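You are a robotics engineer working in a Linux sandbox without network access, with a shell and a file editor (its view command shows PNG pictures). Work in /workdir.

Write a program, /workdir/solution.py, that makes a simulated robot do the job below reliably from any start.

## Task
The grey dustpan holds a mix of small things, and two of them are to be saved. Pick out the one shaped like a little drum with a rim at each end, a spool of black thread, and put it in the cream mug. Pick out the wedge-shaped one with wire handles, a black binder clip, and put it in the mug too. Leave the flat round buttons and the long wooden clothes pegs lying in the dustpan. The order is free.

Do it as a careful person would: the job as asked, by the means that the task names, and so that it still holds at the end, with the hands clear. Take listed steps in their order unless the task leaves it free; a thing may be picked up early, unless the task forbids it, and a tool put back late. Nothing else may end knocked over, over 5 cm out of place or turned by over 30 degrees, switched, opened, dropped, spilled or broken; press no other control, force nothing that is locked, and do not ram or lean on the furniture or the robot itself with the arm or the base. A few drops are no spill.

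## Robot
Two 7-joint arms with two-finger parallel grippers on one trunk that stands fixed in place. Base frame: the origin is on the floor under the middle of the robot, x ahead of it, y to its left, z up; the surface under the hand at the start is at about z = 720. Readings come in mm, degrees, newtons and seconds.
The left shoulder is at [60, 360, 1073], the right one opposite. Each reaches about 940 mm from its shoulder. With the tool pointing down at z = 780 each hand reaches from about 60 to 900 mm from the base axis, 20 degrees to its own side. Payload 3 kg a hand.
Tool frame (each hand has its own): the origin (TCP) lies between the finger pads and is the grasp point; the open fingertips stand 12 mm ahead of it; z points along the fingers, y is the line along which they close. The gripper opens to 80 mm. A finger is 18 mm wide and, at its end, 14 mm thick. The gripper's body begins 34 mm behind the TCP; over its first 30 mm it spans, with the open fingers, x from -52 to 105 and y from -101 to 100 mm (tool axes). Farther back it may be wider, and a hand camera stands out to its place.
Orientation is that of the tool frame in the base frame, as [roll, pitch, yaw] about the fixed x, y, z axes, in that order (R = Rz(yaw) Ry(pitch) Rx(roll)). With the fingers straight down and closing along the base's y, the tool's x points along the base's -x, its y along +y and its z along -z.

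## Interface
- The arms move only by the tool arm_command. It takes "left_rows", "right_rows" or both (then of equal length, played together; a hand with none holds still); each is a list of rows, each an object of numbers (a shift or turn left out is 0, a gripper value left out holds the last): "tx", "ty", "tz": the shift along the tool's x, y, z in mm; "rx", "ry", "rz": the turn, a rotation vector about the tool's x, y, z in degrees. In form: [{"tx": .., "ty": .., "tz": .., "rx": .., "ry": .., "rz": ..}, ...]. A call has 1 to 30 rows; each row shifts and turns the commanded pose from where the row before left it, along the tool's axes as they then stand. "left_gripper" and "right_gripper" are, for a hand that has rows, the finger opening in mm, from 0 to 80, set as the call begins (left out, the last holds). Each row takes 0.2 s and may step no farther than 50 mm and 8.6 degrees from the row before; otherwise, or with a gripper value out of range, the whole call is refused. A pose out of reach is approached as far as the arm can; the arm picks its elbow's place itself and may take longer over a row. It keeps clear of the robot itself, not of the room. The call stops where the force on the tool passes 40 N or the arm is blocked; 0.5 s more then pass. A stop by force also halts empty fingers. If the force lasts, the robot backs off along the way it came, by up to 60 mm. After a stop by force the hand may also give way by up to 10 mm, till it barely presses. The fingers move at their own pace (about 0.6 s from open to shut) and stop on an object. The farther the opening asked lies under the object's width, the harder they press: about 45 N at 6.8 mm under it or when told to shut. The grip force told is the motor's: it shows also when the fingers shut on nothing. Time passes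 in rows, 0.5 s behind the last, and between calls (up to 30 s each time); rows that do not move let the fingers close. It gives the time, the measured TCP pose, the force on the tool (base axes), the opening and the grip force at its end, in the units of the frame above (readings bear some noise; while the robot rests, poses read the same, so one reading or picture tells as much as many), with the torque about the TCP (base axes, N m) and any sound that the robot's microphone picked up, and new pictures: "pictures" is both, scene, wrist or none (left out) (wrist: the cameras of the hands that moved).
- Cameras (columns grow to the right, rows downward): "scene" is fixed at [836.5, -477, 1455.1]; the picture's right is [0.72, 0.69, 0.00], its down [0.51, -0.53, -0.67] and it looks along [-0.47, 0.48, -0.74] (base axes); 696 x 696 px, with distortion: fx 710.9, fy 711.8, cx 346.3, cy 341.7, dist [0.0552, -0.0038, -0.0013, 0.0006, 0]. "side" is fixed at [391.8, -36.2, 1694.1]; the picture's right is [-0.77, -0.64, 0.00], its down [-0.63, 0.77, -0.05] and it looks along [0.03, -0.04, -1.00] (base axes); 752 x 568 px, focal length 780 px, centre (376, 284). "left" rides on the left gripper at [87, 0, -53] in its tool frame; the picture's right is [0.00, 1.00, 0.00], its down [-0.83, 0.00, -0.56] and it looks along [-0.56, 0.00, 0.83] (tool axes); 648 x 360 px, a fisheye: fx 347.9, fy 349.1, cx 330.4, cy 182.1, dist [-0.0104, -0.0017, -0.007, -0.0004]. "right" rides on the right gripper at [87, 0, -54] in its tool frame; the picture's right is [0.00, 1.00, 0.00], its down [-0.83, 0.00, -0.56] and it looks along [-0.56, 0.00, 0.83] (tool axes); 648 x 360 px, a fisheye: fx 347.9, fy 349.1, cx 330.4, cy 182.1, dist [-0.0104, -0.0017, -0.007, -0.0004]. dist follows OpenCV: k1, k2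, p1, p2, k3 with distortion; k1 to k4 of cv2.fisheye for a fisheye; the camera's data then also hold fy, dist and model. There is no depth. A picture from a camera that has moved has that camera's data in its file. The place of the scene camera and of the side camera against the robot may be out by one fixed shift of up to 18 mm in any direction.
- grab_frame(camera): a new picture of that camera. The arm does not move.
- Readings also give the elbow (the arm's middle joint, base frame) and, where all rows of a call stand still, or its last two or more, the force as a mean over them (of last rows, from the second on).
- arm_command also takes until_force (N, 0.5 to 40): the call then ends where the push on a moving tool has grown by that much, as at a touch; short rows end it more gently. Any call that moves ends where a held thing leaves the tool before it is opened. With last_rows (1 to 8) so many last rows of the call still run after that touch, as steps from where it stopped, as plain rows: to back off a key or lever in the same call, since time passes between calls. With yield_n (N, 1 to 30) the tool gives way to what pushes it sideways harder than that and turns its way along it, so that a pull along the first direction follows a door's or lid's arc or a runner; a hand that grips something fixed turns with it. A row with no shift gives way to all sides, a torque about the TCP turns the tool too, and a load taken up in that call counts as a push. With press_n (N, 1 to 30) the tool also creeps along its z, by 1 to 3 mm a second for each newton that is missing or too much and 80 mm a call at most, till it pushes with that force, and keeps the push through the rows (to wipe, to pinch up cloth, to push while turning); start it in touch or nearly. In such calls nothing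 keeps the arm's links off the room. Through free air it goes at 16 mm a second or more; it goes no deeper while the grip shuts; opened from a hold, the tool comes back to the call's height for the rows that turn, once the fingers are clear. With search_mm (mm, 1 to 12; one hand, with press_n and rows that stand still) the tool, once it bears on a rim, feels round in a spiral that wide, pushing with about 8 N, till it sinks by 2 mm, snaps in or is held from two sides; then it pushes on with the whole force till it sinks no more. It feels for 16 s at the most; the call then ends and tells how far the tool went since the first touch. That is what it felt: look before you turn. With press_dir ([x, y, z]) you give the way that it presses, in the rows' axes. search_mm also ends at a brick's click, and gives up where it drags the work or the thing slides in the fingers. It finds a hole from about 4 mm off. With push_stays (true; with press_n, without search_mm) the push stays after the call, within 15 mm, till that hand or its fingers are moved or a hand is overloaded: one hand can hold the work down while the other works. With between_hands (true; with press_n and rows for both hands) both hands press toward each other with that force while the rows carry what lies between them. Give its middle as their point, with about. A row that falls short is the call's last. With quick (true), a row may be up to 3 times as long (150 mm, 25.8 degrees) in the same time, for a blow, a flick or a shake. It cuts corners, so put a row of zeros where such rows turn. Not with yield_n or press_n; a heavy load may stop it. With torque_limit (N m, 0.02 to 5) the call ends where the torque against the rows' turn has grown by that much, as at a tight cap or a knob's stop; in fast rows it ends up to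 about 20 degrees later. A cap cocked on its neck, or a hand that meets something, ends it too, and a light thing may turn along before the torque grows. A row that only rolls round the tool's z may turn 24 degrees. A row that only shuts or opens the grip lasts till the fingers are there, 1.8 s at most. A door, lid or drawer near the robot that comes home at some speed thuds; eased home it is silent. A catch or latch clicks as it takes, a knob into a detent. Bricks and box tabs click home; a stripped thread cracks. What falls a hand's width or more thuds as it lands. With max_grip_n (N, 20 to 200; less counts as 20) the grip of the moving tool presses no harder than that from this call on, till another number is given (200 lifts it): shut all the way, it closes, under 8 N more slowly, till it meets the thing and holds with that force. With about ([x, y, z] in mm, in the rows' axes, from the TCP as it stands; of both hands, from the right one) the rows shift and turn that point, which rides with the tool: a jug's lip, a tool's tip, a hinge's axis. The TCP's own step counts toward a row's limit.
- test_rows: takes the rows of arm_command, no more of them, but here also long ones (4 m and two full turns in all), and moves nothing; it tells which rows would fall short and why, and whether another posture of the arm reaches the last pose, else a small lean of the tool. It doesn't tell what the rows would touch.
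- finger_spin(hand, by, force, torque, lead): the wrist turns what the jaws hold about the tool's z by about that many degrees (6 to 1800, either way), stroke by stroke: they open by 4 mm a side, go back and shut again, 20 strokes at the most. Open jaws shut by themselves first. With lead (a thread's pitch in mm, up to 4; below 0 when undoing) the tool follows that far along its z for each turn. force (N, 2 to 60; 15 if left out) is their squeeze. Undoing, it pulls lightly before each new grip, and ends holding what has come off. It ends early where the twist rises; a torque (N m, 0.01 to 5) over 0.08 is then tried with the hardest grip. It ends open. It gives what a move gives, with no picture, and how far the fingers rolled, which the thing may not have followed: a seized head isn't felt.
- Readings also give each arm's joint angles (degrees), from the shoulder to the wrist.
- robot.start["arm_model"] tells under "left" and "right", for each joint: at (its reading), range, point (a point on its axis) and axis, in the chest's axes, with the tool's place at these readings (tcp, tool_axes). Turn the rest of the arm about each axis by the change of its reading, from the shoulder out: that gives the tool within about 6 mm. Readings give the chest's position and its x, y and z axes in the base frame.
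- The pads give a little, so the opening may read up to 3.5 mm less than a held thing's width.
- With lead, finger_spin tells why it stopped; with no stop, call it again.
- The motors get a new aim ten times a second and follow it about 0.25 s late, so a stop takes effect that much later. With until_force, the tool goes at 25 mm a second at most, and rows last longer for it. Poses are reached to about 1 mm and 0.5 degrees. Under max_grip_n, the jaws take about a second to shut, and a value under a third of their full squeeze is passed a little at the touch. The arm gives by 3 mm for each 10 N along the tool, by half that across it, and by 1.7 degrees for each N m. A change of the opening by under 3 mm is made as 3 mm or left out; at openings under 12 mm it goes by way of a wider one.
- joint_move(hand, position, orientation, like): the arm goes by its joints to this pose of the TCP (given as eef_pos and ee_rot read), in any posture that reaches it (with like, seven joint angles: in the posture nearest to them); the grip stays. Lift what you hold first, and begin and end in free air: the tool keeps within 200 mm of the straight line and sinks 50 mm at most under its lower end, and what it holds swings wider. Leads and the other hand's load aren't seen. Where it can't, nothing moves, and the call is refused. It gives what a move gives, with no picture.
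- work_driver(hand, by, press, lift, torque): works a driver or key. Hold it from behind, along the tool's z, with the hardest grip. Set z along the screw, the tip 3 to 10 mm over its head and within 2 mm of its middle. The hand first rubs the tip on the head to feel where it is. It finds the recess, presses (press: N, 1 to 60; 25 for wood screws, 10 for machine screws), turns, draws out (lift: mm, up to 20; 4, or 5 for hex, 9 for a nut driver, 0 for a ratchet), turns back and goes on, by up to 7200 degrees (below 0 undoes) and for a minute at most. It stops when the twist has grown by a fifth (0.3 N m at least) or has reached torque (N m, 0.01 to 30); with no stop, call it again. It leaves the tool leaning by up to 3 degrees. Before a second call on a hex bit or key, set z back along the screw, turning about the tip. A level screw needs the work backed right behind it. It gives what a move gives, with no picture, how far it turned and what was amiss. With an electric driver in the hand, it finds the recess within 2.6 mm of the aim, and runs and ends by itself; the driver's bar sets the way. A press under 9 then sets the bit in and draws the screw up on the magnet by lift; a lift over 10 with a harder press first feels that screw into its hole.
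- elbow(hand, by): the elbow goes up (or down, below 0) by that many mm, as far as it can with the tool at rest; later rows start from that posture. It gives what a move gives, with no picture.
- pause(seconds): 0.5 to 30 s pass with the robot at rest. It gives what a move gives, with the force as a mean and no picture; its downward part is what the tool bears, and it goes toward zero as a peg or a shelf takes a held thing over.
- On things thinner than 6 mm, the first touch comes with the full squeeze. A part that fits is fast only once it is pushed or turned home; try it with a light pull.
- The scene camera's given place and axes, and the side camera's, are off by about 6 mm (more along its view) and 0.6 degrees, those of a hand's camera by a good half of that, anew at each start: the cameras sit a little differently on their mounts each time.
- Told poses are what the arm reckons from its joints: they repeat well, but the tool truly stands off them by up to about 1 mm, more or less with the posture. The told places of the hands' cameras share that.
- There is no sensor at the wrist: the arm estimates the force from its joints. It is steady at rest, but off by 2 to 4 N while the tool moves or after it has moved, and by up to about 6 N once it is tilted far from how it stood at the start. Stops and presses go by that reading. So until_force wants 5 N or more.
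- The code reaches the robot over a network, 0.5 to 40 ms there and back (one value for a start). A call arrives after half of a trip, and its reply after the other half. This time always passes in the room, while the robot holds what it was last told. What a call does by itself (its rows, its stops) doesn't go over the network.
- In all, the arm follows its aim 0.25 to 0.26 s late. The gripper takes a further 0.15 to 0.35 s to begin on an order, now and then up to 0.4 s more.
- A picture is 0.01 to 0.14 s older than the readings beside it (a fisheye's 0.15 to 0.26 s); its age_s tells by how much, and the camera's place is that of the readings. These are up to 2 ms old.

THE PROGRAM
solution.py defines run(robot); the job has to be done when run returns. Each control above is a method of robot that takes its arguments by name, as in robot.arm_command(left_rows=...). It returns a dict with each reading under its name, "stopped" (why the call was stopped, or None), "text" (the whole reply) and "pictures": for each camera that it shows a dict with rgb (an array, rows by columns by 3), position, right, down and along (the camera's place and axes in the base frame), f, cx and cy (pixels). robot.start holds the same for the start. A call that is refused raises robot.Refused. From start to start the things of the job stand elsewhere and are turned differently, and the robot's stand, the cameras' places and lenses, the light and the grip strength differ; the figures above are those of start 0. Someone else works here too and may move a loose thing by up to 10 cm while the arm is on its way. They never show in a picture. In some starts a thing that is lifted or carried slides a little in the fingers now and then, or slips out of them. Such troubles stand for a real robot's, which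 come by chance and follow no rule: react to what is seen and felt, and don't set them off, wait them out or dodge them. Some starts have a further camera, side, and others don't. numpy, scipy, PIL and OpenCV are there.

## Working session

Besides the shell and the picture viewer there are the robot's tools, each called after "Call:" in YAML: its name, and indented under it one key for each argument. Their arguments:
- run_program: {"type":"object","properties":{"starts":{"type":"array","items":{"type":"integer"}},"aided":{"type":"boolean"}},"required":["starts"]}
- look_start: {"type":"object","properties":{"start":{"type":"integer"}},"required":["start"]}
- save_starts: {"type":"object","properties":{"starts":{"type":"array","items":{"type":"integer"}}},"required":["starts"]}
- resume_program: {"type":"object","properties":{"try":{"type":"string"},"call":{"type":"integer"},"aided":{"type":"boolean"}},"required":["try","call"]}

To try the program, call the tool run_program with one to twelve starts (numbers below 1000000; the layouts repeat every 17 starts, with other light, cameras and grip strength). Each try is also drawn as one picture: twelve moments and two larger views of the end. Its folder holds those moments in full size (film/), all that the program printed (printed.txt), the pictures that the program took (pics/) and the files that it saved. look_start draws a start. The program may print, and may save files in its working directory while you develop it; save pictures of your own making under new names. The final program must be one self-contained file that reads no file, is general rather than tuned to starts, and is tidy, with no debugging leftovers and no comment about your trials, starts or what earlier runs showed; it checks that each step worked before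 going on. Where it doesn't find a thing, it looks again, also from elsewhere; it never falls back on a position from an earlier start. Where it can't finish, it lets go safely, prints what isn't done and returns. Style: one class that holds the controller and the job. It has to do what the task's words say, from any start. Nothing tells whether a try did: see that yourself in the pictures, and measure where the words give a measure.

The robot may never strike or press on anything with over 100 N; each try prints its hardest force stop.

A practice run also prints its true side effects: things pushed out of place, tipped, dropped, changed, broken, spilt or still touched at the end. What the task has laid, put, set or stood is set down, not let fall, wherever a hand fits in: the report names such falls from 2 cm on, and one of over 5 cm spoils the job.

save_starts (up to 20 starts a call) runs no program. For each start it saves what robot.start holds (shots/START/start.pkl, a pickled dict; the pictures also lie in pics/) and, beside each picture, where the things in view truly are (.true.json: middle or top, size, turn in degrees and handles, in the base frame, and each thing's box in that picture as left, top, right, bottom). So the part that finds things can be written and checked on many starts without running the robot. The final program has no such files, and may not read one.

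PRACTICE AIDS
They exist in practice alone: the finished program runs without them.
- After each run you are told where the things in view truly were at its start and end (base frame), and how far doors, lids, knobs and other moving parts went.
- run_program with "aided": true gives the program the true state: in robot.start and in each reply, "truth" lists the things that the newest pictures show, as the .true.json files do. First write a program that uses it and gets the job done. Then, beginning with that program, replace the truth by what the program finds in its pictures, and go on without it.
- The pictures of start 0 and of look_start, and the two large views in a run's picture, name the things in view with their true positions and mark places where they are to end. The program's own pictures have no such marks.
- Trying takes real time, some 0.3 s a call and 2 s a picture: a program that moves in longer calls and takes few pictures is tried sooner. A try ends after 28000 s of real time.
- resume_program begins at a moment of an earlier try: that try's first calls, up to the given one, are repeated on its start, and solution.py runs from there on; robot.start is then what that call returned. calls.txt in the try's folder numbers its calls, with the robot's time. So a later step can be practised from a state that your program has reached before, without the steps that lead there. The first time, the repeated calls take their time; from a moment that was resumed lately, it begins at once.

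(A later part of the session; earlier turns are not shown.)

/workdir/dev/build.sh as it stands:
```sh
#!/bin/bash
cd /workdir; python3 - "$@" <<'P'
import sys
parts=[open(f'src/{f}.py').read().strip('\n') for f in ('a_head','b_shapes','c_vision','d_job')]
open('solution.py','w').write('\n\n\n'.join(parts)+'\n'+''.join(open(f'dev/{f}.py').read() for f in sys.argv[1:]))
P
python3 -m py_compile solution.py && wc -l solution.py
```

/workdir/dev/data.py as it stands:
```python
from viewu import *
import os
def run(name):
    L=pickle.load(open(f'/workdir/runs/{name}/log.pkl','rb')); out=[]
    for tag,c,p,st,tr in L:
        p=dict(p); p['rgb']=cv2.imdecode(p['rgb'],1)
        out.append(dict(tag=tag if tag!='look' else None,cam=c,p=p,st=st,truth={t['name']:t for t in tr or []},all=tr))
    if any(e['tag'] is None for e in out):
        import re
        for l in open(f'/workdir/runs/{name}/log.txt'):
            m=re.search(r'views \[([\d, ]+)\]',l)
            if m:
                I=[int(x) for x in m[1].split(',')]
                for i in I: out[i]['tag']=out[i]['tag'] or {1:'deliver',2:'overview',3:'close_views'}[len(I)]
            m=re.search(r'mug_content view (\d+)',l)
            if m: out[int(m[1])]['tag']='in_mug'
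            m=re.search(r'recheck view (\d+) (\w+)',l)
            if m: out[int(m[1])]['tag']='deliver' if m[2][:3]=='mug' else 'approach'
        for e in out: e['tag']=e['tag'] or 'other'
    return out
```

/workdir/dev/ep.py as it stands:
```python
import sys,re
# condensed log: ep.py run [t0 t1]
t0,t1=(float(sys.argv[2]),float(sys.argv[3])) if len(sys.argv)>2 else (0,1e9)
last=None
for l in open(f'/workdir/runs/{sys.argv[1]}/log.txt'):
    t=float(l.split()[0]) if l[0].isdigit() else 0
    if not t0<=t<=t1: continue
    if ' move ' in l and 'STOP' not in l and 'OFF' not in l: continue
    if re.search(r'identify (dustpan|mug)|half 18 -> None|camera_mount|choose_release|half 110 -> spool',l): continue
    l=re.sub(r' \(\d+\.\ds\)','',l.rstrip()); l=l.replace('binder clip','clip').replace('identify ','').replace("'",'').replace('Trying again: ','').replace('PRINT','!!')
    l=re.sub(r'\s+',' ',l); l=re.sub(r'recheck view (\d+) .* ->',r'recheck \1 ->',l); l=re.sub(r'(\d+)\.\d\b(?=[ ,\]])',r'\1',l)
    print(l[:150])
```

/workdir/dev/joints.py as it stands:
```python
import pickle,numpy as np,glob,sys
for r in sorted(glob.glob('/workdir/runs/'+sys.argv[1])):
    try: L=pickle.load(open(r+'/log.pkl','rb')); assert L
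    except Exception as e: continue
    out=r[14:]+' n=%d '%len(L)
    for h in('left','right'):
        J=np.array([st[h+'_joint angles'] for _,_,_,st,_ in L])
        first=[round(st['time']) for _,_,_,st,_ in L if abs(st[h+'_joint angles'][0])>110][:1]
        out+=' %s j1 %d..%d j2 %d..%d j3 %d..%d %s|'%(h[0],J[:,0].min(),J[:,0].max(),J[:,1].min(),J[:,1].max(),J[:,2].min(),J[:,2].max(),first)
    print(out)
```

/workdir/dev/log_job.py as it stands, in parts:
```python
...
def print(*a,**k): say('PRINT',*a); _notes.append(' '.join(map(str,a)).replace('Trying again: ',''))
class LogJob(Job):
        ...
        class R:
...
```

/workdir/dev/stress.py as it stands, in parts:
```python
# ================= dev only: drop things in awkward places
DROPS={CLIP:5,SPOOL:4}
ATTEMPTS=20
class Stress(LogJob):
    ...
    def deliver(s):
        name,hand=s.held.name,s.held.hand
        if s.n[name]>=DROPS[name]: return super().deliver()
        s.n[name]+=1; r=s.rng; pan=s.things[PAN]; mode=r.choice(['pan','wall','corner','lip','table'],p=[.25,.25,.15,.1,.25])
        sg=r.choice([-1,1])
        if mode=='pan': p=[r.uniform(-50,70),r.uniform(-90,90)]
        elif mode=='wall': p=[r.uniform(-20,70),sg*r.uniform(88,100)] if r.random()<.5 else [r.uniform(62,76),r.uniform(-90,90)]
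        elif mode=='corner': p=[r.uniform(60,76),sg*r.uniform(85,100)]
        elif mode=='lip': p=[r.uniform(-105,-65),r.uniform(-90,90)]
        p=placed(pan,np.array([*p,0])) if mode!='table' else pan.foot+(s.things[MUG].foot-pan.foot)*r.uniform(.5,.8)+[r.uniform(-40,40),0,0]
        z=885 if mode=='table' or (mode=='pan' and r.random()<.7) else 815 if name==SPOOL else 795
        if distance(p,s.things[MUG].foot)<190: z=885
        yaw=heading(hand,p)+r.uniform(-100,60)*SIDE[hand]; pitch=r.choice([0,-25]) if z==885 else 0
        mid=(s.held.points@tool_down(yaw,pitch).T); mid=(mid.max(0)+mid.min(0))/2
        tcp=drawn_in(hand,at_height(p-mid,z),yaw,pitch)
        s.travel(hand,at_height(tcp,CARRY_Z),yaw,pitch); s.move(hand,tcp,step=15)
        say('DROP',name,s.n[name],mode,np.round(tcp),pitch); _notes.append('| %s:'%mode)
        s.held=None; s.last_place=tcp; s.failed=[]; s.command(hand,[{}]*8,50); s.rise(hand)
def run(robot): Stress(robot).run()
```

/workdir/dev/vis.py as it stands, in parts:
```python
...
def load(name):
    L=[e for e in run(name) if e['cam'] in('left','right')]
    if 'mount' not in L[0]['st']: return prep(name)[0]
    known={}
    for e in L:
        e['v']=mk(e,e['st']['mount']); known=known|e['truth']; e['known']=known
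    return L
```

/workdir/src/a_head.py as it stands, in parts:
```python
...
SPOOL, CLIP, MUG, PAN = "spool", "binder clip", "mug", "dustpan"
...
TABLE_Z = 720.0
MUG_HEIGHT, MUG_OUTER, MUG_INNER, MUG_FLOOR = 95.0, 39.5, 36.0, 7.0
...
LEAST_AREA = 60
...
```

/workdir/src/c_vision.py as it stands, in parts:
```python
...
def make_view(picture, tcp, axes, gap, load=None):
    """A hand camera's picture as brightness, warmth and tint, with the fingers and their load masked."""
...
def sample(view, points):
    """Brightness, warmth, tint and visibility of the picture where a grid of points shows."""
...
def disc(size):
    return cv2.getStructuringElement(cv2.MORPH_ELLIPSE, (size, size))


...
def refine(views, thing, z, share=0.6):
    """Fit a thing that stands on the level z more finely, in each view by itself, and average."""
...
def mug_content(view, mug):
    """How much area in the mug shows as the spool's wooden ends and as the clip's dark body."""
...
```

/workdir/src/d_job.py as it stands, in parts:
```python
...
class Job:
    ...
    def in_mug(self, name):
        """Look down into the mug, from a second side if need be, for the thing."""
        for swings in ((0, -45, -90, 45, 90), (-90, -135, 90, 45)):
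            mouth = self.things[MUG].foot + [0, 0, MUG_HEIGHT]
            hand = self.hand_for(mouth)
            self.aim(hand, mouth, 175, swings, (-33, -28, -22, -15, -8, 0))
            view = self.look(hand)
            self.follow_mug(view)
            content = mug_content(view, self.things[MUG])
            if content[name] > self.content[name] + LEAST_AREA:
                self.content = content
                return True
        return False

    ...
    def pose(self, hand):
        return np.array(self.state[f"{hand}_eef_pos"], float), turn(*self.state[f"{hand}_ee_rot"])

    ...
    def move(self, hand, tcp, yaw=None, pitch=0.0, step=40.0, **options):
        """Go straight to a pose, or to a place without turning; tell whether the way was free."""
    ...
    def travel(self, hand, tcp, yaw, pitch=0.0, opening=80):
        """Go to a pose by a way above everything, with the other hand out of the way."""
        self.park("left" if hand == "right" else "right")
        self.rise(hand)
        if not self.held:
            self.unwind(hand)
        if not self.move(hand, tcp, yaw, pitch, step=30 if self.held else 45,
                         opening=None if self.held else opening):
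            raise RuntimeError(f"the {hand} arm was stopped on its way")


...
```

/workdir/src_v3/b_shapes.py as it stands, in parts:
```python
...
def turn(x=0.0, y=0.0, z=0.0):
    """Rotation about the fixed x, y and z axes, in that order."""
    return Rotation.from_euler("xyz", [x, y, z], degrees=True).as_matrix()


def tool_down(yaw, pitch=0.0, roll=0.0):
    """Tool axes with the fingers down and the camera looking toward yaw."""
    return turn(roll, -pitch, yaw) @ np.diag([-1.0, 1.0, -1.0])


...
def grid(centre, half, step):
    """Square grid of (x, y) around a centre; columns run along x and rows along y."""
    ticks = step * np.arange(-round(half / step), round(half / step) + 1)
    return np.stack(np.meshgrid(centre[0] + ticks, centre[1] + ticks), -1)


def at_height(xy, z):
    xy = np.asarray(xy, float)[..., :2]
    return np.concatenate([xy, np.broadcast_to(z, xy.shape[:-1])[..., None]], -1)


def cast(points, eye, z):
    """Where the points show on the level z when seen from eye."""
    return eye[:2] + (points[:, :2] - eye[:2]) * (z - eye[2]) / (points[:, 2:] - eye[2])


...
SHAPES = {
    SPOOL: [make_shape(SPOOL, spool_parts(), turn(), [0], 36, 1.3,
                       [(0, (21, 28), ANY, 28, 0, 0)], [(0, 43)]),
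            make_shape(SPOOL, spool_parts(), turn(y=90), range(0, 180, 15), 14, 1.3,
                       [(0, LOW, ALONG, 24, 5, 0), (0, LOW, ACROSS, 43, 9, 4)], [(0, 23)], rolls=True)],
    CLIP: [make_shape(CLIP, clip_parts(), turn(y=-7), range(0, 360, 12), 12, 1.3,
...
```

```bash
cd /workdir; sed -i 's/DROPS={CLIP:5,SPOOL:4}/DROPS={CLIP:4,SPOOL:3}/' dev/stress.py; sed -i "s/z=885 if mode=='table' or (mode=='pan' and r.random()<.7) else 815 if name==SPOOL else 795/z=885 if mode=='table' or (mode=='pan' and r.random()<.7) else 800 if name==SPOOL else 795/; s/s.command(hand,\[{}\]\*8,50)/s.command(hand,[{}]*8,max(50,s.gap(hand)+8))/" dev/stress.py; dev/build.sh log_job stress
```

```text
1149 solution.py
```

Call:
run_program:
  starts: [5,10,13,14]
  aided: true

```text
start 5: the program ran to its end; ended at 1375 s after 464 calls; force stops 0; side effects: none; picture: runs/017_start5/film.png
truly, at the start (base frame, mm): thread spool middle [590.0, 60.0, 745.0], turned 90.0 degrees; mug middle [554.0, -229.0, 767.0], turned 141.0 degrees; binder clip middle [650.0, 140.0, 732.0], turned 90.0 degrees; clothes peg middle [580.0, 181.0, 729.0], turned 90.0 degrees; button middle [580.0, 130.0, 726.0], turned 90.0 degrees; dustpan middle [658.0, 100.0, 752.0], turned -180.0 degrees; marker pen middle [400.0, -290.0, 729.0], turned 102.0 degrees
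truly, at the end (base frame, mm): thread spool middle [568.0, -253.0, 741.0], turned -92.0 degrees; mug middle [554.0, -229.0, 767.0], turned 141.0 degrees; binder clip middle [561.0, -243.0, 744.0], turned -6.0 degrees; marker pen middle [400.0, -290.0, 729.0], turned 102.0 degrees
truly, parts that move: M pouch zip pull turns from 0 (shut) to 175 (open) degrees: -0 at the start, -0 to -0 on the way, -0 at the end; M pouch zip slider slides from 191 (shut) to 0 (open) mm: 0 at the start, 0 to 0 on the way, 0 at the end; L pouch zip pull turns from 0 (shut) to 175 (open) degrees: -0 at the start, -0 to -0 on the way, -0 at the end; L pouch zip slider slides from 191 (shut) to 0 (open) mm: 0 at the start, 0 to 0 on the way, 0 at the end
pictures 180 cpu 438 10 ['The spool and the binder clip are in the mug.']

start 10: the program ran to its end; ended at 857 s after 318 calls; force stops 0; side effects: none; picture: runs/017_start10/film.png
truly, at the start (base frame, mm): thread spool middle [590.0, 110.0, 745.0], turned 90.0 degrees; mug middle [628.0, -225.0, 767.0], turned 144.0 degrees; binder clip middle [650.0, 190.0, 732.0], turned 90.0 degrees; clothes peg middle [580.0, 231.0, 729.0], turned 90.0 degrees; marker pen middle [400.0, -240.0, 729.0], turned 102.0 degrees; dustpan middle [658.0, 150.0, 752.0], turned -180.0 degrees; button middle [580.0, 180.0, 726.0], turned 90.0 degrees; button middle [650.0, 130.0, 725.0], turned 90.0 degrees; tape dispenser middle [390.0, -50.0, 756.0], turned 82.0 degrees; clothes peg middle [660.0, 70.0, 728.0], turned 90.0 degrees; button middle [570.0, 60.0, 726.0], turned 90.0 degrees
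truly, at the end (base frame, mm): thread spool middle [651.0, -233.0, 741.0], turned 136.0 degrees; mug middle [628.0, -225.0, 767.0], turned 144.0 degrees; binder clip middle [624.0, -233.0, 752.0], turned 84.0 degrees; marker pen middle [400.0, -240.0, 729.0], turned 102.0 degrees; clothes peg middle [580.0, 231.0, 729.0], turned 90.0 degrees
truly, parts that move: M pouch zip pull turns from 0 (shut) to 175 (open) degrees: -0 at the start, -0 to -0 on the way, -0 at the end; M pouch zip slider slides from 191 (shut) to 0 (open) mm: 0 at the start, 0 to 0 on the way, 0 at the end; L pouch zip pull turns from 0 (shut) to 175 (open) degrees: -0 at the start, -0 to -0 on the way, -0 at the end; L pouch zip slider slides from 191 (shut) to 0 (open) mm: 0 at the start, 0 to 0 on the way, 0 at the end
pictures 100 cpu 176 16 ['The spool and the binder clip are in the mug.']

start 13: the program ran to its end; ended at 1577 s after 563 calls; force stops 0; side effects: none; picture: runs/017_start13/film.png
truly, at the start (base frame, mm): thread spool middle [590.0, 110.0, 745.0], turned 90.0 degrees; mug middle [738.0, -144.0, 767.0], turned -58.0 degrees; binder clip middle [650.0, 190.0, 732.0], turned 90.0 degrees; clothes peg middle [580.0, 231.0, 729.0], turned 90.0 degrees; button middle [580.0, 180.0, 726.0], turned 90.0 degrees; dustpan middle [658.0, 150.0, 752.0], turned -180.0 degrees; button middle [650.0, 130.0, 725.0], turned 90.0 degrees; clothes peg middle [660.0, 70.0, 728.0], turned 90.0 degrees; marker pen middle [400.0, -240.0, 729.0], turned 102.0 degrees; button middle [570.0, 60.0, 726.0], turned 90.0 degrees
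truly, at the end (base frame, mm): thread spool middle [727.0, -124.0, 741.0], turned -79.0 degrees; mug middle [738.0, -144.0, 767.0], turned -58.0 degrees; binder clip middle [730.0, -145.0, 752.0], turned 12.0 degrees; marker pen middle [400.0, -240.0, 729.0], turned 102.0 degrees; clothes peg middle [576.0, 236.0, 729.0], turned 96.0 degrees
truly, parts that move: M pouch zip pull turns from 0 (shut) to 175 (open) degrees: -0 at the start, -0 to -0 on the way, -0 at the end; M pouch zip slider slides from 191 (shut) to 0 (open) mm: 0 at the start, 0 to 0 on the way, 0 at the end; L pouch zip pull turns from 0 (shut) to 175 (open) degrees: -0 at the start, -0 to -0 on the way, -0 at the end; L pouch zip slider slides from 191 (shut) to 0 (open) mm: 0 at the start, 0 to 0 on the way, 0 at the end
pictures 198 cpu 359 18 ['The spool and the binder clip are in the mug.']

start 14: the program ran to its end; ended at 1695 s after 577 calls; force stops 0; side effects: none; picture: runs/017_start14/film.png
truly, at the start (base frame, mm): thread spool middle [590.0, 110.0, 745.0], turned 90.0 degrees; mug middle [605.0, -155.0, 767.0], turned 102.0 degrees; binder clip middle [650.0, 190.0, 732.0], turned 90.0 degrees; clothes peg middle [580.0, 231.0, 729.0], turned 90.0 degrees; button middle [580.0, 180.0, 726.0], turned 90.0 degrees; marker pen middle [400.0, -240.0, 729.0], turned 102.0 degrees; tape dispenser middle [390.0, -50.0, 756.0], turned 82.0 degrees; dustpan middle [658.0, 150.0, 752.0], turned 180.0 degrees; button middle [570.0, 60.0, 726.0], turned 90.0 degrees; button middle [650.0, 130.0, 725.0], turned 90.0 degrees; clothes peg middle [660.0, 70.0, 728.0], turned 90.0 degrees
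truly, at the end (base frame, mm): thread spool middle [596.0, -175.0, 741.0], turned -168.0 degrees; mug middle [605.0, -156.0, 767.0], turned 102.0 degrees; binder clip middle [621.0, -177.0, 743.0], turned -163.0 degrees; marker pen middle [400.0, -240.0, 729.0], turned 102.0 degrees; clothes peg middle [580.0, 231.0, 729.0], turned 90.0 degrees
truly, parts that move: M pouch zip pull turns from 0 (shut) to 175 (open) degrees: -0 at the start, -0 to -0 on the way, -0 at the end; M pouch zip slider slides from 191 (shut) to 0 (open) mm: 0 at the start, 0 to 0 on the way, 0 at the end; L pouch zip pull turns from 0 (shut) to 175 (open) degrees: -0 at the start, -0 to -0 on the way, -0 at the end; L pouch zip slider slides from 191 (shut) to 0 (open) mm: 0 at the start, 0 to 0 on the way, 0 at the end
pictures 233 cpu 568 9 ['Not done: the binder clip has not been seen in the mug.']
```

```bash
cd /workdir; for s in 5 10 13 14; do echo == $s; cat runs/017_start$s/notes.txt | tr '\n' ' ' | sed 's/binder //g;s/the //g'; echo; grep -E "UNWIND|DRAG|OFF" runs/017_start$s/log.txt | grep -v "1050\." | cut -c1-150 | head -8; done; python3 dev/joints.py '017*'; python3 dev/ep.py 017_start14 | grep -E "DROP|mug_content|!!|GRASP" | cut -c1-120
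```

```text
== 5
clip slipped out of fingers. clip seems to have moved. | table: | lip: | table: | table: | table: | table: clip slipped out of fingers. The spool and clip are in mug.
273.9 right move [499.7 119.  885. ] 127 0.0 err 3.1 0.6 gap 80.0 F [0.7, 1.2, 1.4]  OFF
320.1 UNWIND right [ 82.  38. -38. 103.  30.  50. -18.] [-23. -27.   6. 150.   3.  58. -20.] None
474.7 UNWIND right [-94.  38.  80. 140. -54.  48. -42.] [-23. -27.   7. 149.   3.  58. -19.] None
558.2 right move [ 802.3 -587.2  949.2] -67 0 err 3.1 0.3 gap 80.0 F [0.7, -1.0, 0.4]  OFF
844.1 UNWIND left [-106.  -35.  118.  105.   41.   75.   20.] [  1. -29. -17. 149. -10.  58.  -9.] None
872.5 UNWIND right [ 79.  36. -35. 103.  27.  49. -96.] [-23. -27.   6. 149.   3.  58. -19.] None
== 10
clip slipped out of fingers. clip slipped out of fingers. | pan: | table: | wall: The clip is hard to get at. | wall: | pan: The spool is hard to get at. something is in way to clip. fingers met something beside clip. something is in way to clip. | wall: clip seems to have moved. | wall: The spool and clip are in mug.
464.3 right move [649.7 168.4 885. ] 203 -36 err 7.7 168.0 gap 46.0 F [-0.5, -1.6, 1.0]  OFF
465.8 right move [649.7 168.4 791.5] 203 -36 err 92.2 171.3 gap 46.0 F [-0.3, -0.5, 0.6]  OFF
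560.0 right move [649.7 168.2 885. ] 203 -36 err 5.8 165.0 gap 46.0 F [-0.2, -0.4, 1.7]  OFF
561.7 right move [649.7 168.2 791.5] 203 -36 err 92.8 168.1 gap 46.0 F [-0.6, -0.6, -0.9]  OFF
640.6 UNWIND left [-107.  -43.  122.   91.   44.   81.   22.] [-30. -28.  12. 149.   7.  58. -22.] None
== 13
clip seems to have moved. The clip is hard to get at. | pan: The spool is hard to get at. fingers met something beside clip. fingers met something beside clip. | corner: fingers met something beside spool. something is in way to spool. | pan: | pan: fingers met something beside spool. fingers met something beside spool. fingers met something beside spool. | lip: | pan: | table: The spool and clip are in mug.
276.6 DRAG {'hand': 'left', 'tcp': [610.6, 244.7, 742.5], 'yaw': -74.3, 'pitch': 0, 'width': 0, 'opening': 0, 'shift': [6.5, -34.4, 0.0], 'cost': 56.0
299.4 left move [616.5 211.8 885. ] None 0.0 err 3.8 0.0 gap 0.0 F [0.9, 0.8, -1.0]  OFF
434.4 UNWIND right [ 125.   34. -144.  149.   22.   61.  -35.] [-29. -28.  12. 150.   7.  58. -22.] None
785.3 UNWIND right [ 26.  32. -75. 138.  48.  44.  47.] [-29. -28.  12. 149.   7.  58. -22.] None
862.5 right move [637.3 130.5 885. ] 189 -36 err 3.0 149.0 gap 50.5 F [0.6, 1.3, 2.5]  OFF
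863.2 right move [637.3 130.5 791.5] 189 -36 err 92.3 145.5 gap 50.5 F [1.8, 1.9, 1.7]  OFF
1027.1 UNWIND left [-134.   49.  125.  146.  -41.   72.   17.] [-28. -28.  11. 149.   5.  58. -21.] None
1125.3 UNWIND left [-101.  -38.  119.  100.   42.   77.   21.] [-27. -27.  10. 149.   5.  58. -21.] None
== 14
| table: | table: | pan: | table: | pan: | table: | table: The clip is hard to get at. Not done: clip has not been seen in mug.
619.0 right move [563.6 147.2 885. ] 125 0.0 err 3.1 0.1 gap 80.0 F [-2.4, -1.1, 1.5]  OFF
667.2 UNWIND left [-96. -29. 111. 116.  38.  71.  20.] [ -8. -28.  -9. 149.  -4.  58. -13.] None
883.7 UNWIND right [ 82.  18. -59. 120.  28.  64.  27.] [  1. -28. -16. 149.  -9.  58.  -9.] None
1046.9 UNWIND right [ 75.   9. -26. 140.   8.  33.  74.] [ -1. -29. -15. 150.  -9.  58. -10.] None
1272.0 UNWIND right [ 114.   39. -134.  148.   30.   65.  -41.] [  1. -28. -17. 149.  -9.  58.  -9.] None
1345.4 UNWIND left [-97. -27. 113. 116.  36.  70.  22.] [ -8. -28.  -9. 149.  -5.  58. -12.] None
1443.6 UNWIND right [ 81.   9. -30. 141.   8.  32.  74.] [  0. -28. -16. 149.  -9.  59. -10.] None
1448.5 right move [277.8 218.1 885. ] 149 0.0 err 4.2 0.2 gap 80.0 F [-2.3, 0.8, -0.6]  OFF
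017_start10 n=100  l j1 -135..42 j2 -43..48 j3 -28..125 [813]| r j1 -22..70 j2 -51..65 j3 -57..35 []|
017_start13 n=198  l j1 -136..58 j2 -40..53 j3 -46..127 [994]| r j1 -38..125 j2 -47..67 j3 -144..40 [411]|
017_start14 n=233  l j1 -96..28 j2 -43..61 j3 -15..113 []| r j1 -35..114 j2 -47..64 j3 -134..35 [1252]|
017_start5 n=180  l j1 -105..35 j2 -36..53 j3 -17..117 []| r j1 -93..81 j2 -42..60 j3 -48..80 []|
51 GRASP {hand: left, tcp: [667, 190, 738], yaw: 0, pitch: 0, width: 32, opening: 46, cost: 0.4}
74 DROP clip 1 table [617. -69. 885.] -25
84 mug_content view 8 {spool: 0, clip: 0}
88 mug_content view 9 {spool: 0, clip: 0}
118 GRASP {hand: right, tcp: [569, 8, 741], yaw: 83, pitch: -12, width: 32, opening: 46, cost: 5.3}
141 DROP clip 2 table [602. -57. 885.] -25
148 mug_content view 16 {spool: 0, clip: 0}
151 mug_content view 17 {spool: 0, clip: 0}
453 mug_content view 56 {spool: 0, clip: 0}
457 mug_content view 57 {spool: 0, clip: 0}
466 GRASP {hand: right, tcp: [590, 110, 756], yaw: 45, pitch: 0, width: 28, opening: 42, cost: 0.2}
486 DROP spool 1 pan [504. 170. 885.] -25
517 GRASP {hand: right, tcp: [444, 176, 734], yaw: 6, pitch: 0, width: 24, opening: 38, cost: 0.7}
538 DROP spool 2 table [628. -63. 885.] -25
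542 mug_content view 68 {spool: 0, clip: 0}
546 mug_content view 69 {spool: 0, clip: 0}
569 GRASP {hand: right, tcp: [548, -76, 737], yaw: 101, pitch: -36, width: 43, opening: 57, cost: 9.9}
594 DROP spool 3 pan [560. 147. 885.] 0
625 GRASP {hand: right, tcp: [562, 148, 740], yaw: 47, pitch: 0, width: 43, opening: 57, cost: 5.7}
655 mug_content view 84 {spool: 236, clip: 764}
779 GRASP {hand: right, tcp: [644, -88, 736], yaw: 62, pitch: -36, width: 13, opening: 27, cost: 14.0}
803 DROP clip 3 table [643. -84. 885.] -25
808 mug_content view 102 {spool: 244, clip: 766}
812 mug_content view 103 {spool: 238, clip: 789}
841 GRASP {hand: right, tcp: [676, -17, 734], yaw: 52, pitch: 0, width: 32, opening: 40, cost: 7.1}
864 DROP clip 4 table [ 570. -123. 885.] -25
870 mug_content view 110 {spool: 262, clip: 771}
873 mug_content view 111 {spool: 236, clip: 803}
908 GRASP {hand: right, tcp: [570, -77, 736], yaw: 105, pitch: -45, width: 52, opening: 66, cost: 13.3}
945 mug_content view 120 {spool: 232, clip: 726}
948 mug_content view 121 {spool: 252, clip: 779}
1328 mug_content view 175 {spool: 224, clip: 740}
1332 mug_content view 176 {spool: 247, clip: 729}
1689 !! The clip is hard to get at.
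1695 !! Not done: the clip has not been seen in the mug.
```

```bash
cd /workdir; awk '$1>=445 && $1<=470' runs/017_start10/log.txt | grep -E "move" | cut -c1-120; grep -E " (45[0-9]|46[0-9])\.[0-9] s" runs/017_start10/calls.txt; echo; awk '$1>=850 && $1<=866' runs/017_start13/log.txt | grep -E "move" | cut -c1-120; python3 - <<'E'
import pickle,numpy as np,cv2
for r,a,b in (('017_start10',450,475),('017_start13',850,872)):
  L=pickle.load(open(f'/workdir/runs/{r}/log.pkl','rb'))
  for i,(tag,hand,p,st,tr) in enumerate(L):
    if a<st['time']<b: print(i,round(st['time']),tag,hand,np.round(st['right_joint angles']))
L=pickle.load(open('/workdir/runs/017_start14/log.pkl','rb'))
ims=[cv2.resize(cv2.imdecode(L[i][2]['rgb'],1)[80:280,230:430,::-1],None,fx=1.6,fy=1.6,interpolation=cv2.INTER_CUBIC) for i in (84,103,120,121)]
cv2.imwrite('dev/m.png',np.hstack(ims))
E
```

```text
447.4 right move [642.1  98.6 885. ] -42 0.0 err 0.7 0.3 gap 80.1 F [1.1, -0.8, 0.4]  
453.2 right move [644.1 167.8 885. ] 122 0.0 err 0.6 0.3 gap 80.1 F [-0.9, -0.6, 1.4]  
456.4 right move [644.1 167.8 885. ] 42 0.0 err 1.0 0.4 gap 80.1 F [0.9, -0.5, -0.1]  
459.8 right move [644.1 167.8 885. ] -38 0.0 err 0.5 0.4 gap 80.1 F [-0.8, -0.8, 0.2]  
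464.3 right move [649.7 168.4 885. ] 203 -36 err 7.7 168.0 gap 46.0 F [-0.5, -1.6, 1.0]  OFF
465.8 right move [649.7 168.4 791.5] 203 -36 err 92.2 171.3 gap 46.0 F [-0.3, -0.5, 0.6]  OFF
166 453.2 s arm_command
167 453.2 s grab_frame
168 456.4 s arm_command
169 456.4 s grab_frame
170 459.8 s arm_command
171 459.8 s grab_frame
172 463.6 s arm_command
173 464.3 s arm_command
174 465.0 s arm_command
175 465.8 s arm_command

851.7 right move [645.4 132.3 885. ] 120 0.0 err 1.2 0.2 gap 79.5 F [0.4, 1.8, 1.6]  
855.1 right move [645.4 132.3 885. ] 40 0.0 err 1.3 0.2 gap 79.5 F [-1.2, 0.6, 0.5]  
858.4 right move [645.4 132.3 885. ] -40 0.0 err 0.7 0.2 gap 79.5 F [0.2, 0.7, 1.2]  
862.5 right move [637.3 130.5 885. ] 189 -36 err 3.0 149.0 gap 50.5 F [0.6, 1.3, 2.5]  OFF
863.2 right move [637.3 130.5 791.5] 189 -36 err 92.3 145.5 gap 50.5 F [1.8, 1.9, 1.7]  OFF
52 453 close_views right [ 38.  59.   9.  54.  -8.  68. -77.]
53 456 close_views right [45. 59. -5. 54.  5. 67. -2.]
54 460 close_views right [ 51.  60. -16.  54.  14.  68.  75.]
55 474 overview left [ 29. -37. -43. 148. -27.  64.   5.]
117 852 close_views right [ 31.  53.  14.  67. -13.  62. -74.]
118 855 close_views right [39. 52.  1. 66. -1. 62.  1.]
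119 858 close_views right [ 47.  52. -11.  67.  10.  62.  76.]
120 871 overview left [ 10. -30. -25. 149. -14.  60.  -5.]
```

View /workdir/dev/m.png

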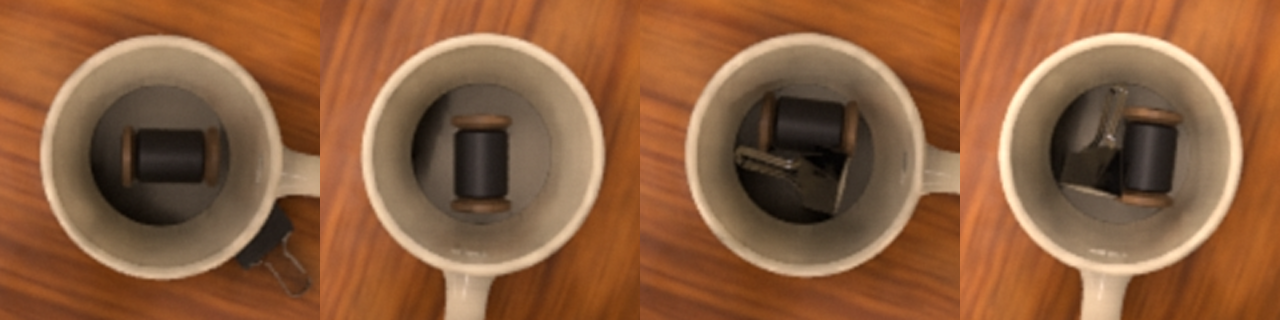

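```bash
cd /workdir/dev; cat vis.py | head -40; cat > mugset.py <<'E'
from vis import *
import glob
out=[]
for r in sorted(glob.glob('/workdir/runs/0*_start*')):
    try: L=pickle.load(open(r+'/log.pkl','rb'))
    except Exception: continue
    for i,e in enumerate(L):
        tag,hand,p,st,tr=e
        if tag!='in_mug' or not tr or 'things' not in st or MUG not in st['things']: continue
        m=[t for t in tr if t['name']=='mug']
        if not m: continue
        foot=st['things'][MUG][1]; m=m[0]; a=np.radians(m['yaw']); body=np.array(m['centre'][:2])-19*np.array([np.cos(a),np.sin(a)])
        if np.hypot(*(body-foot[:2]))>6: continue
        has={n:any(t['name']==n and np.hypot(*(np.array(t['centre'][:2])-body))<36 and 720<t['centre'][2]<800 for t in tr) for n in('thread spool','binder clip')}
        out.append((r[14:],i,has['thread spool'],has['binder clip'],e))
pickle.dump(out,open('/tmp/mugset.pkl','wb'))
from collections import Counter
print(Counter((o[2],o[3]) for o in out))
E
python3 mugset.py; python3 ep.py 017_start14 1650 1695 | cut -c1-140 | tail -8
```

```text
import sys,time,os,pickle
sys.path.insert(0,'/workdir/dev')
from data import run,mont
for f in ('a_head','b_shapes','c_vision'): exec(open(f'/workdir/src/{f}.py').read())
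np.set_printoptions(suppress=True,precision=2,linewidth=170)
NM={'thread spool':SPOOL,'binder clip':CLIP,'mug':MUG,'dustpan':PAN}
def mk(e,mount=None):
    h=e['cam']; st=e['st']
    v=make_view(e['p'],np.array(st[h+'_eef_pos']),turn(*st[h+'_ee_rot']),st[h+'_finger_gap'],st.get('load'))
    if mount is not None: v.eye=v.tcp+v.tool@mount
    return v
def things_of(e): return {n:SimpleNamespace(shape=SHAPES[n][k],foot=f,yaw=y,score=1) for n,(k,f,y) in e['st']['things'].items()}
def prep(name):
    L=[e for e in run(name) if e['cam'] in('left','right')]
    cal={h:camera_mount([mk(e) for e in L if e['cam']==h][0]) for h in {e['cam'] for e in L}}
    known={}
    for e in L:
        e['v']=mk(e,cal[e['cam']]); known=known|e['truth']; e['known']=known
    return L,cal
def tfoot(t):
    c=np.array(t['centre'],float); a=np.radians(t['yaw']); u=np.array([np.cos(a),np.sin(a),0]); c[2]=t['foot_top_z'][0]
    if t['name']=='mug': return c-19*u,t['yaw']
    if t['name']=='dustpan': return c+63*u,t['yaw']-180
    if t['name']=='binder clip' and t['tilt']<15: return c+16*np.array([u[1],-u[0],0]),t['yaw']-90
    return c,0
def overlay(e,things,half=None,scale=2):
    im=cv2.resize(e['p']['rgb'][...,::-1],None,fx=scale,fy=scale,interpolation=cv2.INTER_CUBIC); im=(255*(im/255.)**.7).astype(np.uint8)
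    for t in things:
        for c,_,_ in t.shape.parts:
            uv=(project(e['v'],t.foot+c@turn(z=t.yaw).T)+.5)*scale-.5
            cv2.polylines(im,[cv2.convexHull((uv*16).astype(np.int32))],True,(0,255,0),1,cv2.LINE_AA,4)
    if half:
        u,v=project(e['v'],things[0].foot+[0,0,things[0].shape.level])*scale
        im=cv2.warpAffine(im,np.array([[1,0,half-round(u)],[0,1,half-round(v)]],float),(2*half,2*half))
    return im
def tthing(t):
    """truth -> thing"""
    n=NM[t['name']]; f,y=tfoot(t); k=0; f[2]=720 if f[2]<722 else 723.5
    if n==CLIP:
        if t['tilt']<25: f[:2]-=1.2*np.array([np.cos(np.radians(y)),np.sin(np.radians(y))])
Counter({(False, False): 37, (False, True): 18, (True, True): 16, (True, False): 13})
1659 clip views [225, 226, 227] half 25 -> None
1671 guess 228 clip1 [1068 -287 720. ] yaw 93 score 0.40
1689 clip views [230, 231, 232] half 25 -> clip1 [1071 -289 720. ] yaw 87 score 0.40
1689 TRUTH clip [621, -177, 743] yaw -163 tilt 60
1689 choose_plan None
1689 choose_plan None
1689 !! The clip is hard to get at.
```

```bash
cd /workdir/dev; cat > mugev.py <<'E'
from vis import *
S=pickle.load(open('/tmp/mugset.pkl','rb')); R={}; ims=[]
for name,i,sp,cl,(tag,hand,p,st,tr) in S:
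    p=dict(p,rgb=cv2.imdecode(p['rgb'],1))
    v=make_view(p,np.array(st[hand+'_eef_pos']),turn(*st[hand+'_ee_rot']),st[hand+'_finger_gap'])
    if st.get('mount') is not None: v.eye=v.tcp+v.tool@st['mount']
    k,f,y=st['things'][MUG]; mug=SimpleNamespace(shape=SHAPES[MUG][0],foot=f,yaw=y,score=1)
    mug=refine([v],mug,720,.3)
    c=mug_content(v,mug)
    cells, z = grid(mug.foot, 55, 1.0), TABLE_Z + MUG_FLOOR + 12
    bright, warmth, _, seen = sample(v, at_height(cells, z))
    at_rim = cast(at_height(cells, z).reshape(-1, 3), v.eye, TABLE_Z + MUG_HEIGHT).reshape(cells.shape)
    inside = seen & (np.linalg.norm(at_rim - mug.foot[:2], axis=-1) < MUG_INNER - 4)
    r=np.linalg.norm(cells - mug.foot[:2], axis=-1)
    lit = bright > np.percentile(bright[inside&(r<25)], 70) - 0.9
    wood = inside & lit & (warmth > np.median(warmth[inside]) + 0.22)
    wood=cv2.morphologyEx(np.uint8(wood), cv2.MORPH_OPEN, np.ones((3, 3)))
    th=cv2.morphologyEx(bright,cv2.MORPH_TOPHAT,disc(5))
    ok=inside&(r<31)&(cv2.dilate(wood,disc(7))==0)
    R.setdefault((sp,cl),[]).append((c[SPOOL],c[CLIP],int((ok&(th>.2)).sum()),int((ok&(th>.3)).sum())))
    if sp: ims.append((cl,np.vstack([np.clip(255*np.exp(bright-np.percentile(bright[inside],90)),0,255),np.clip(th*600,0,255)*ok])[:,15:-15]))
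for k,x in R.items():
    x=np.array(x); print('spool,clip',k,len(x)); [print('  ',n,np.sort(x[:,j])[:24] if k[1] or j<1 and k[0] else np.sort(x[:,j])[-13:]) for j,n in enumerate(('wood','dark','wire.2','wire.3'))]
a=[m for c,m in ims if not c]; b=[m for c,m in ims if c]; n=max(len(a),len(b)); pad=lambda l:np.hstack(l+[l[0]*0]*(n-len(l)))
cv2.imwrite('m.png',np.vstack([pad(a),pad(b)]))
E
python3 mugev.py
```

```text
spool,clip (False, True) 18
   wood [0 0 0 0 0 0 0 0 0 0 0 0 0 0 0 0 0 0]
   dark [204 258 280 324 407 468 544 551 560 571 590 590 620 621 633 650 699 712]
   wire.2 [ 14  29  41  43  43  46  53  59  62  64  64 103 114 140 148 151 165 177]
   wire.3 [  2   3   5   8  13  15  15  20  22  23  23  26  39  57  60  70  73 126]
spool,clip (False, False) 37
   wood [0 0 0 0 0 0 0 0 0 0 0 0 0]
   dark [0 0 0 0 0 0 0 0 0 0 0 0 0]
   wire.2 [  0   0   0   0   0   0   1   9  12  97 104 113 114]
   wire.3 [ 0  0  0  0  0  0  0  0  0 67 68 75 80]
spool,clip (True, False) 13
   wood [211 236 236 238 240 243 244 244 262 286 294 301 656]
   dark [280 764 766 771 779 789 789 797 800 803 813 839 845]
   wire.2 [  0   0   1   1   1   1   2   2   3   3   6  53 165]
   wire.3 [  0   0   0   0   0   0   0   0   2   3   6  18 115]
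spool,clip (True, True) 16
   wood [224 232 247 252 252 254 265 270 277 322 374 575 577 606 704 729]
   dark [ 336  526  595  612  675  726  729  740  779  840  851  930  931  977 1198 1198]
   wire.2 [ 24  27  30  48  52  55  71 123 138 150 150 179 185 231 244 261]
   wire.3 [  1   8  12  12  15  19  30  84  87 100 116 123 126 175 183 210][ WARN:0@6.909] global loadsave.cpp:1063 imwrite_ Unsupported depth image for selected encoder is fallbacked to CV_8U.
```

View /workdir/dev/m.png

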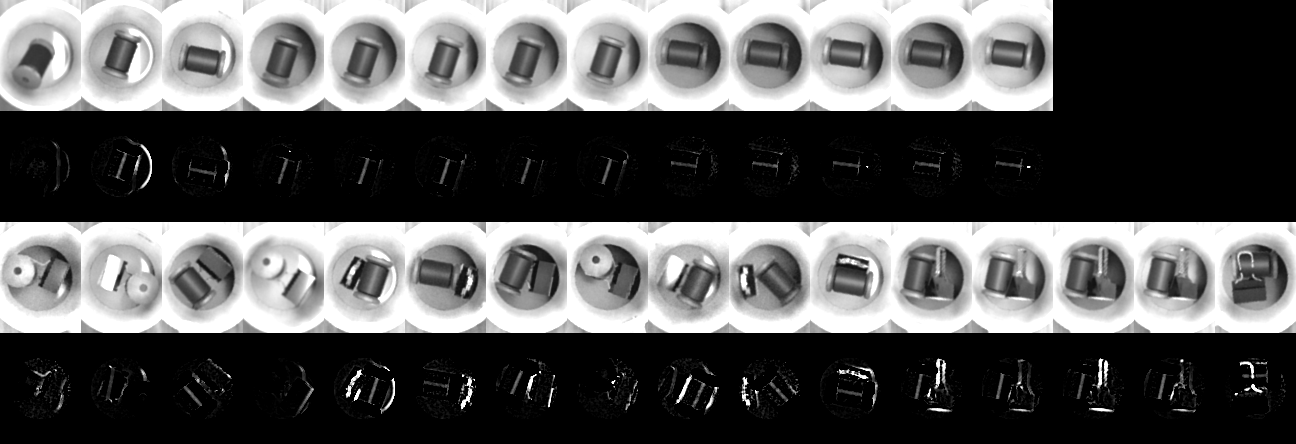

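```bash
cd /workdir; cat > dev/sub.py <<'E'
A,B,C,D=('/workdir/src/'+f+'.py' for f in('a_head','b_shapes','c_vision','d_job'))
def sub(f,a,b):
    s=open(f).read(); assert s.count(a)==1,(f,a,s.count(a)); open(f,'w').write(s.replace(a,b))
E
cd dev; python3 - <<'E'
from sub import *
sub(D,'''        """Look down into the mug, from a second side if need be, for the thing."""
''','''        """Look down into the mug, from a second side if need be, for the thing.

        Black thread passes for the clip, so a thing that wasn't let go in the mug's mouth
        must add to what showed there before.
        """
''')
sub(D,'''            if content[name] > self.content[name] + LEAST_AREA:
''','''            before = 0 if np.linalg.norm(self.last_place - mouth) < 45 else self.content[name]
            if content[name] > before + LEAST_AREA:
''')
sub(D,'''        """Go to a pose by a way above everything, with the other hand out of the way."""
''','''        """Go to a pose by a way above everything, with the other hand out of the way.

        Where leaning takes the hand out of reach on the way, it turns upright and leans after that.
        """
''')
sub(D,'''        if not self.move(hand, tcp, yaw, pitch, step=30 if self.held else 45,
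                         opening=None if self.held else opening):
            raise RuntimeError(f"the {hand} arm was stopped on its way")
''','''        for lean in (pitch, 0.0, pitch):
            if not self.move(hand, tcp, yaw, lean, step=30 if self.held else 45,
                             opening=None if self.held else opening):
                raise RuntimeError(f"the {hand} arm was stopped on its way")
            if np.allclose(self.pose(hand)[1], tool_down(yaw, pitch), atol=0.1):
                return
''')
E
cd ..; dev/build.sh log_job; cd dev; OMP_NUM_THREADS=1 timeout 500 python3 -u smoke.py 60 2>&1 | tail -5; awk 'length>110' ../src/*.py | wc -l;  awk 'length>120' ../src/*.py
```

```text
1133 solution.py
pictures 18 cpu 23 1 ['The spool and the binder clip are in the mug.']
11
                       ramp(ground_warmth - warmth, 0.4, 0.7) * ramp(warmth, 0.55, 0.35) * ramp(bright - ground_bright, 0.6, 0.2))
```

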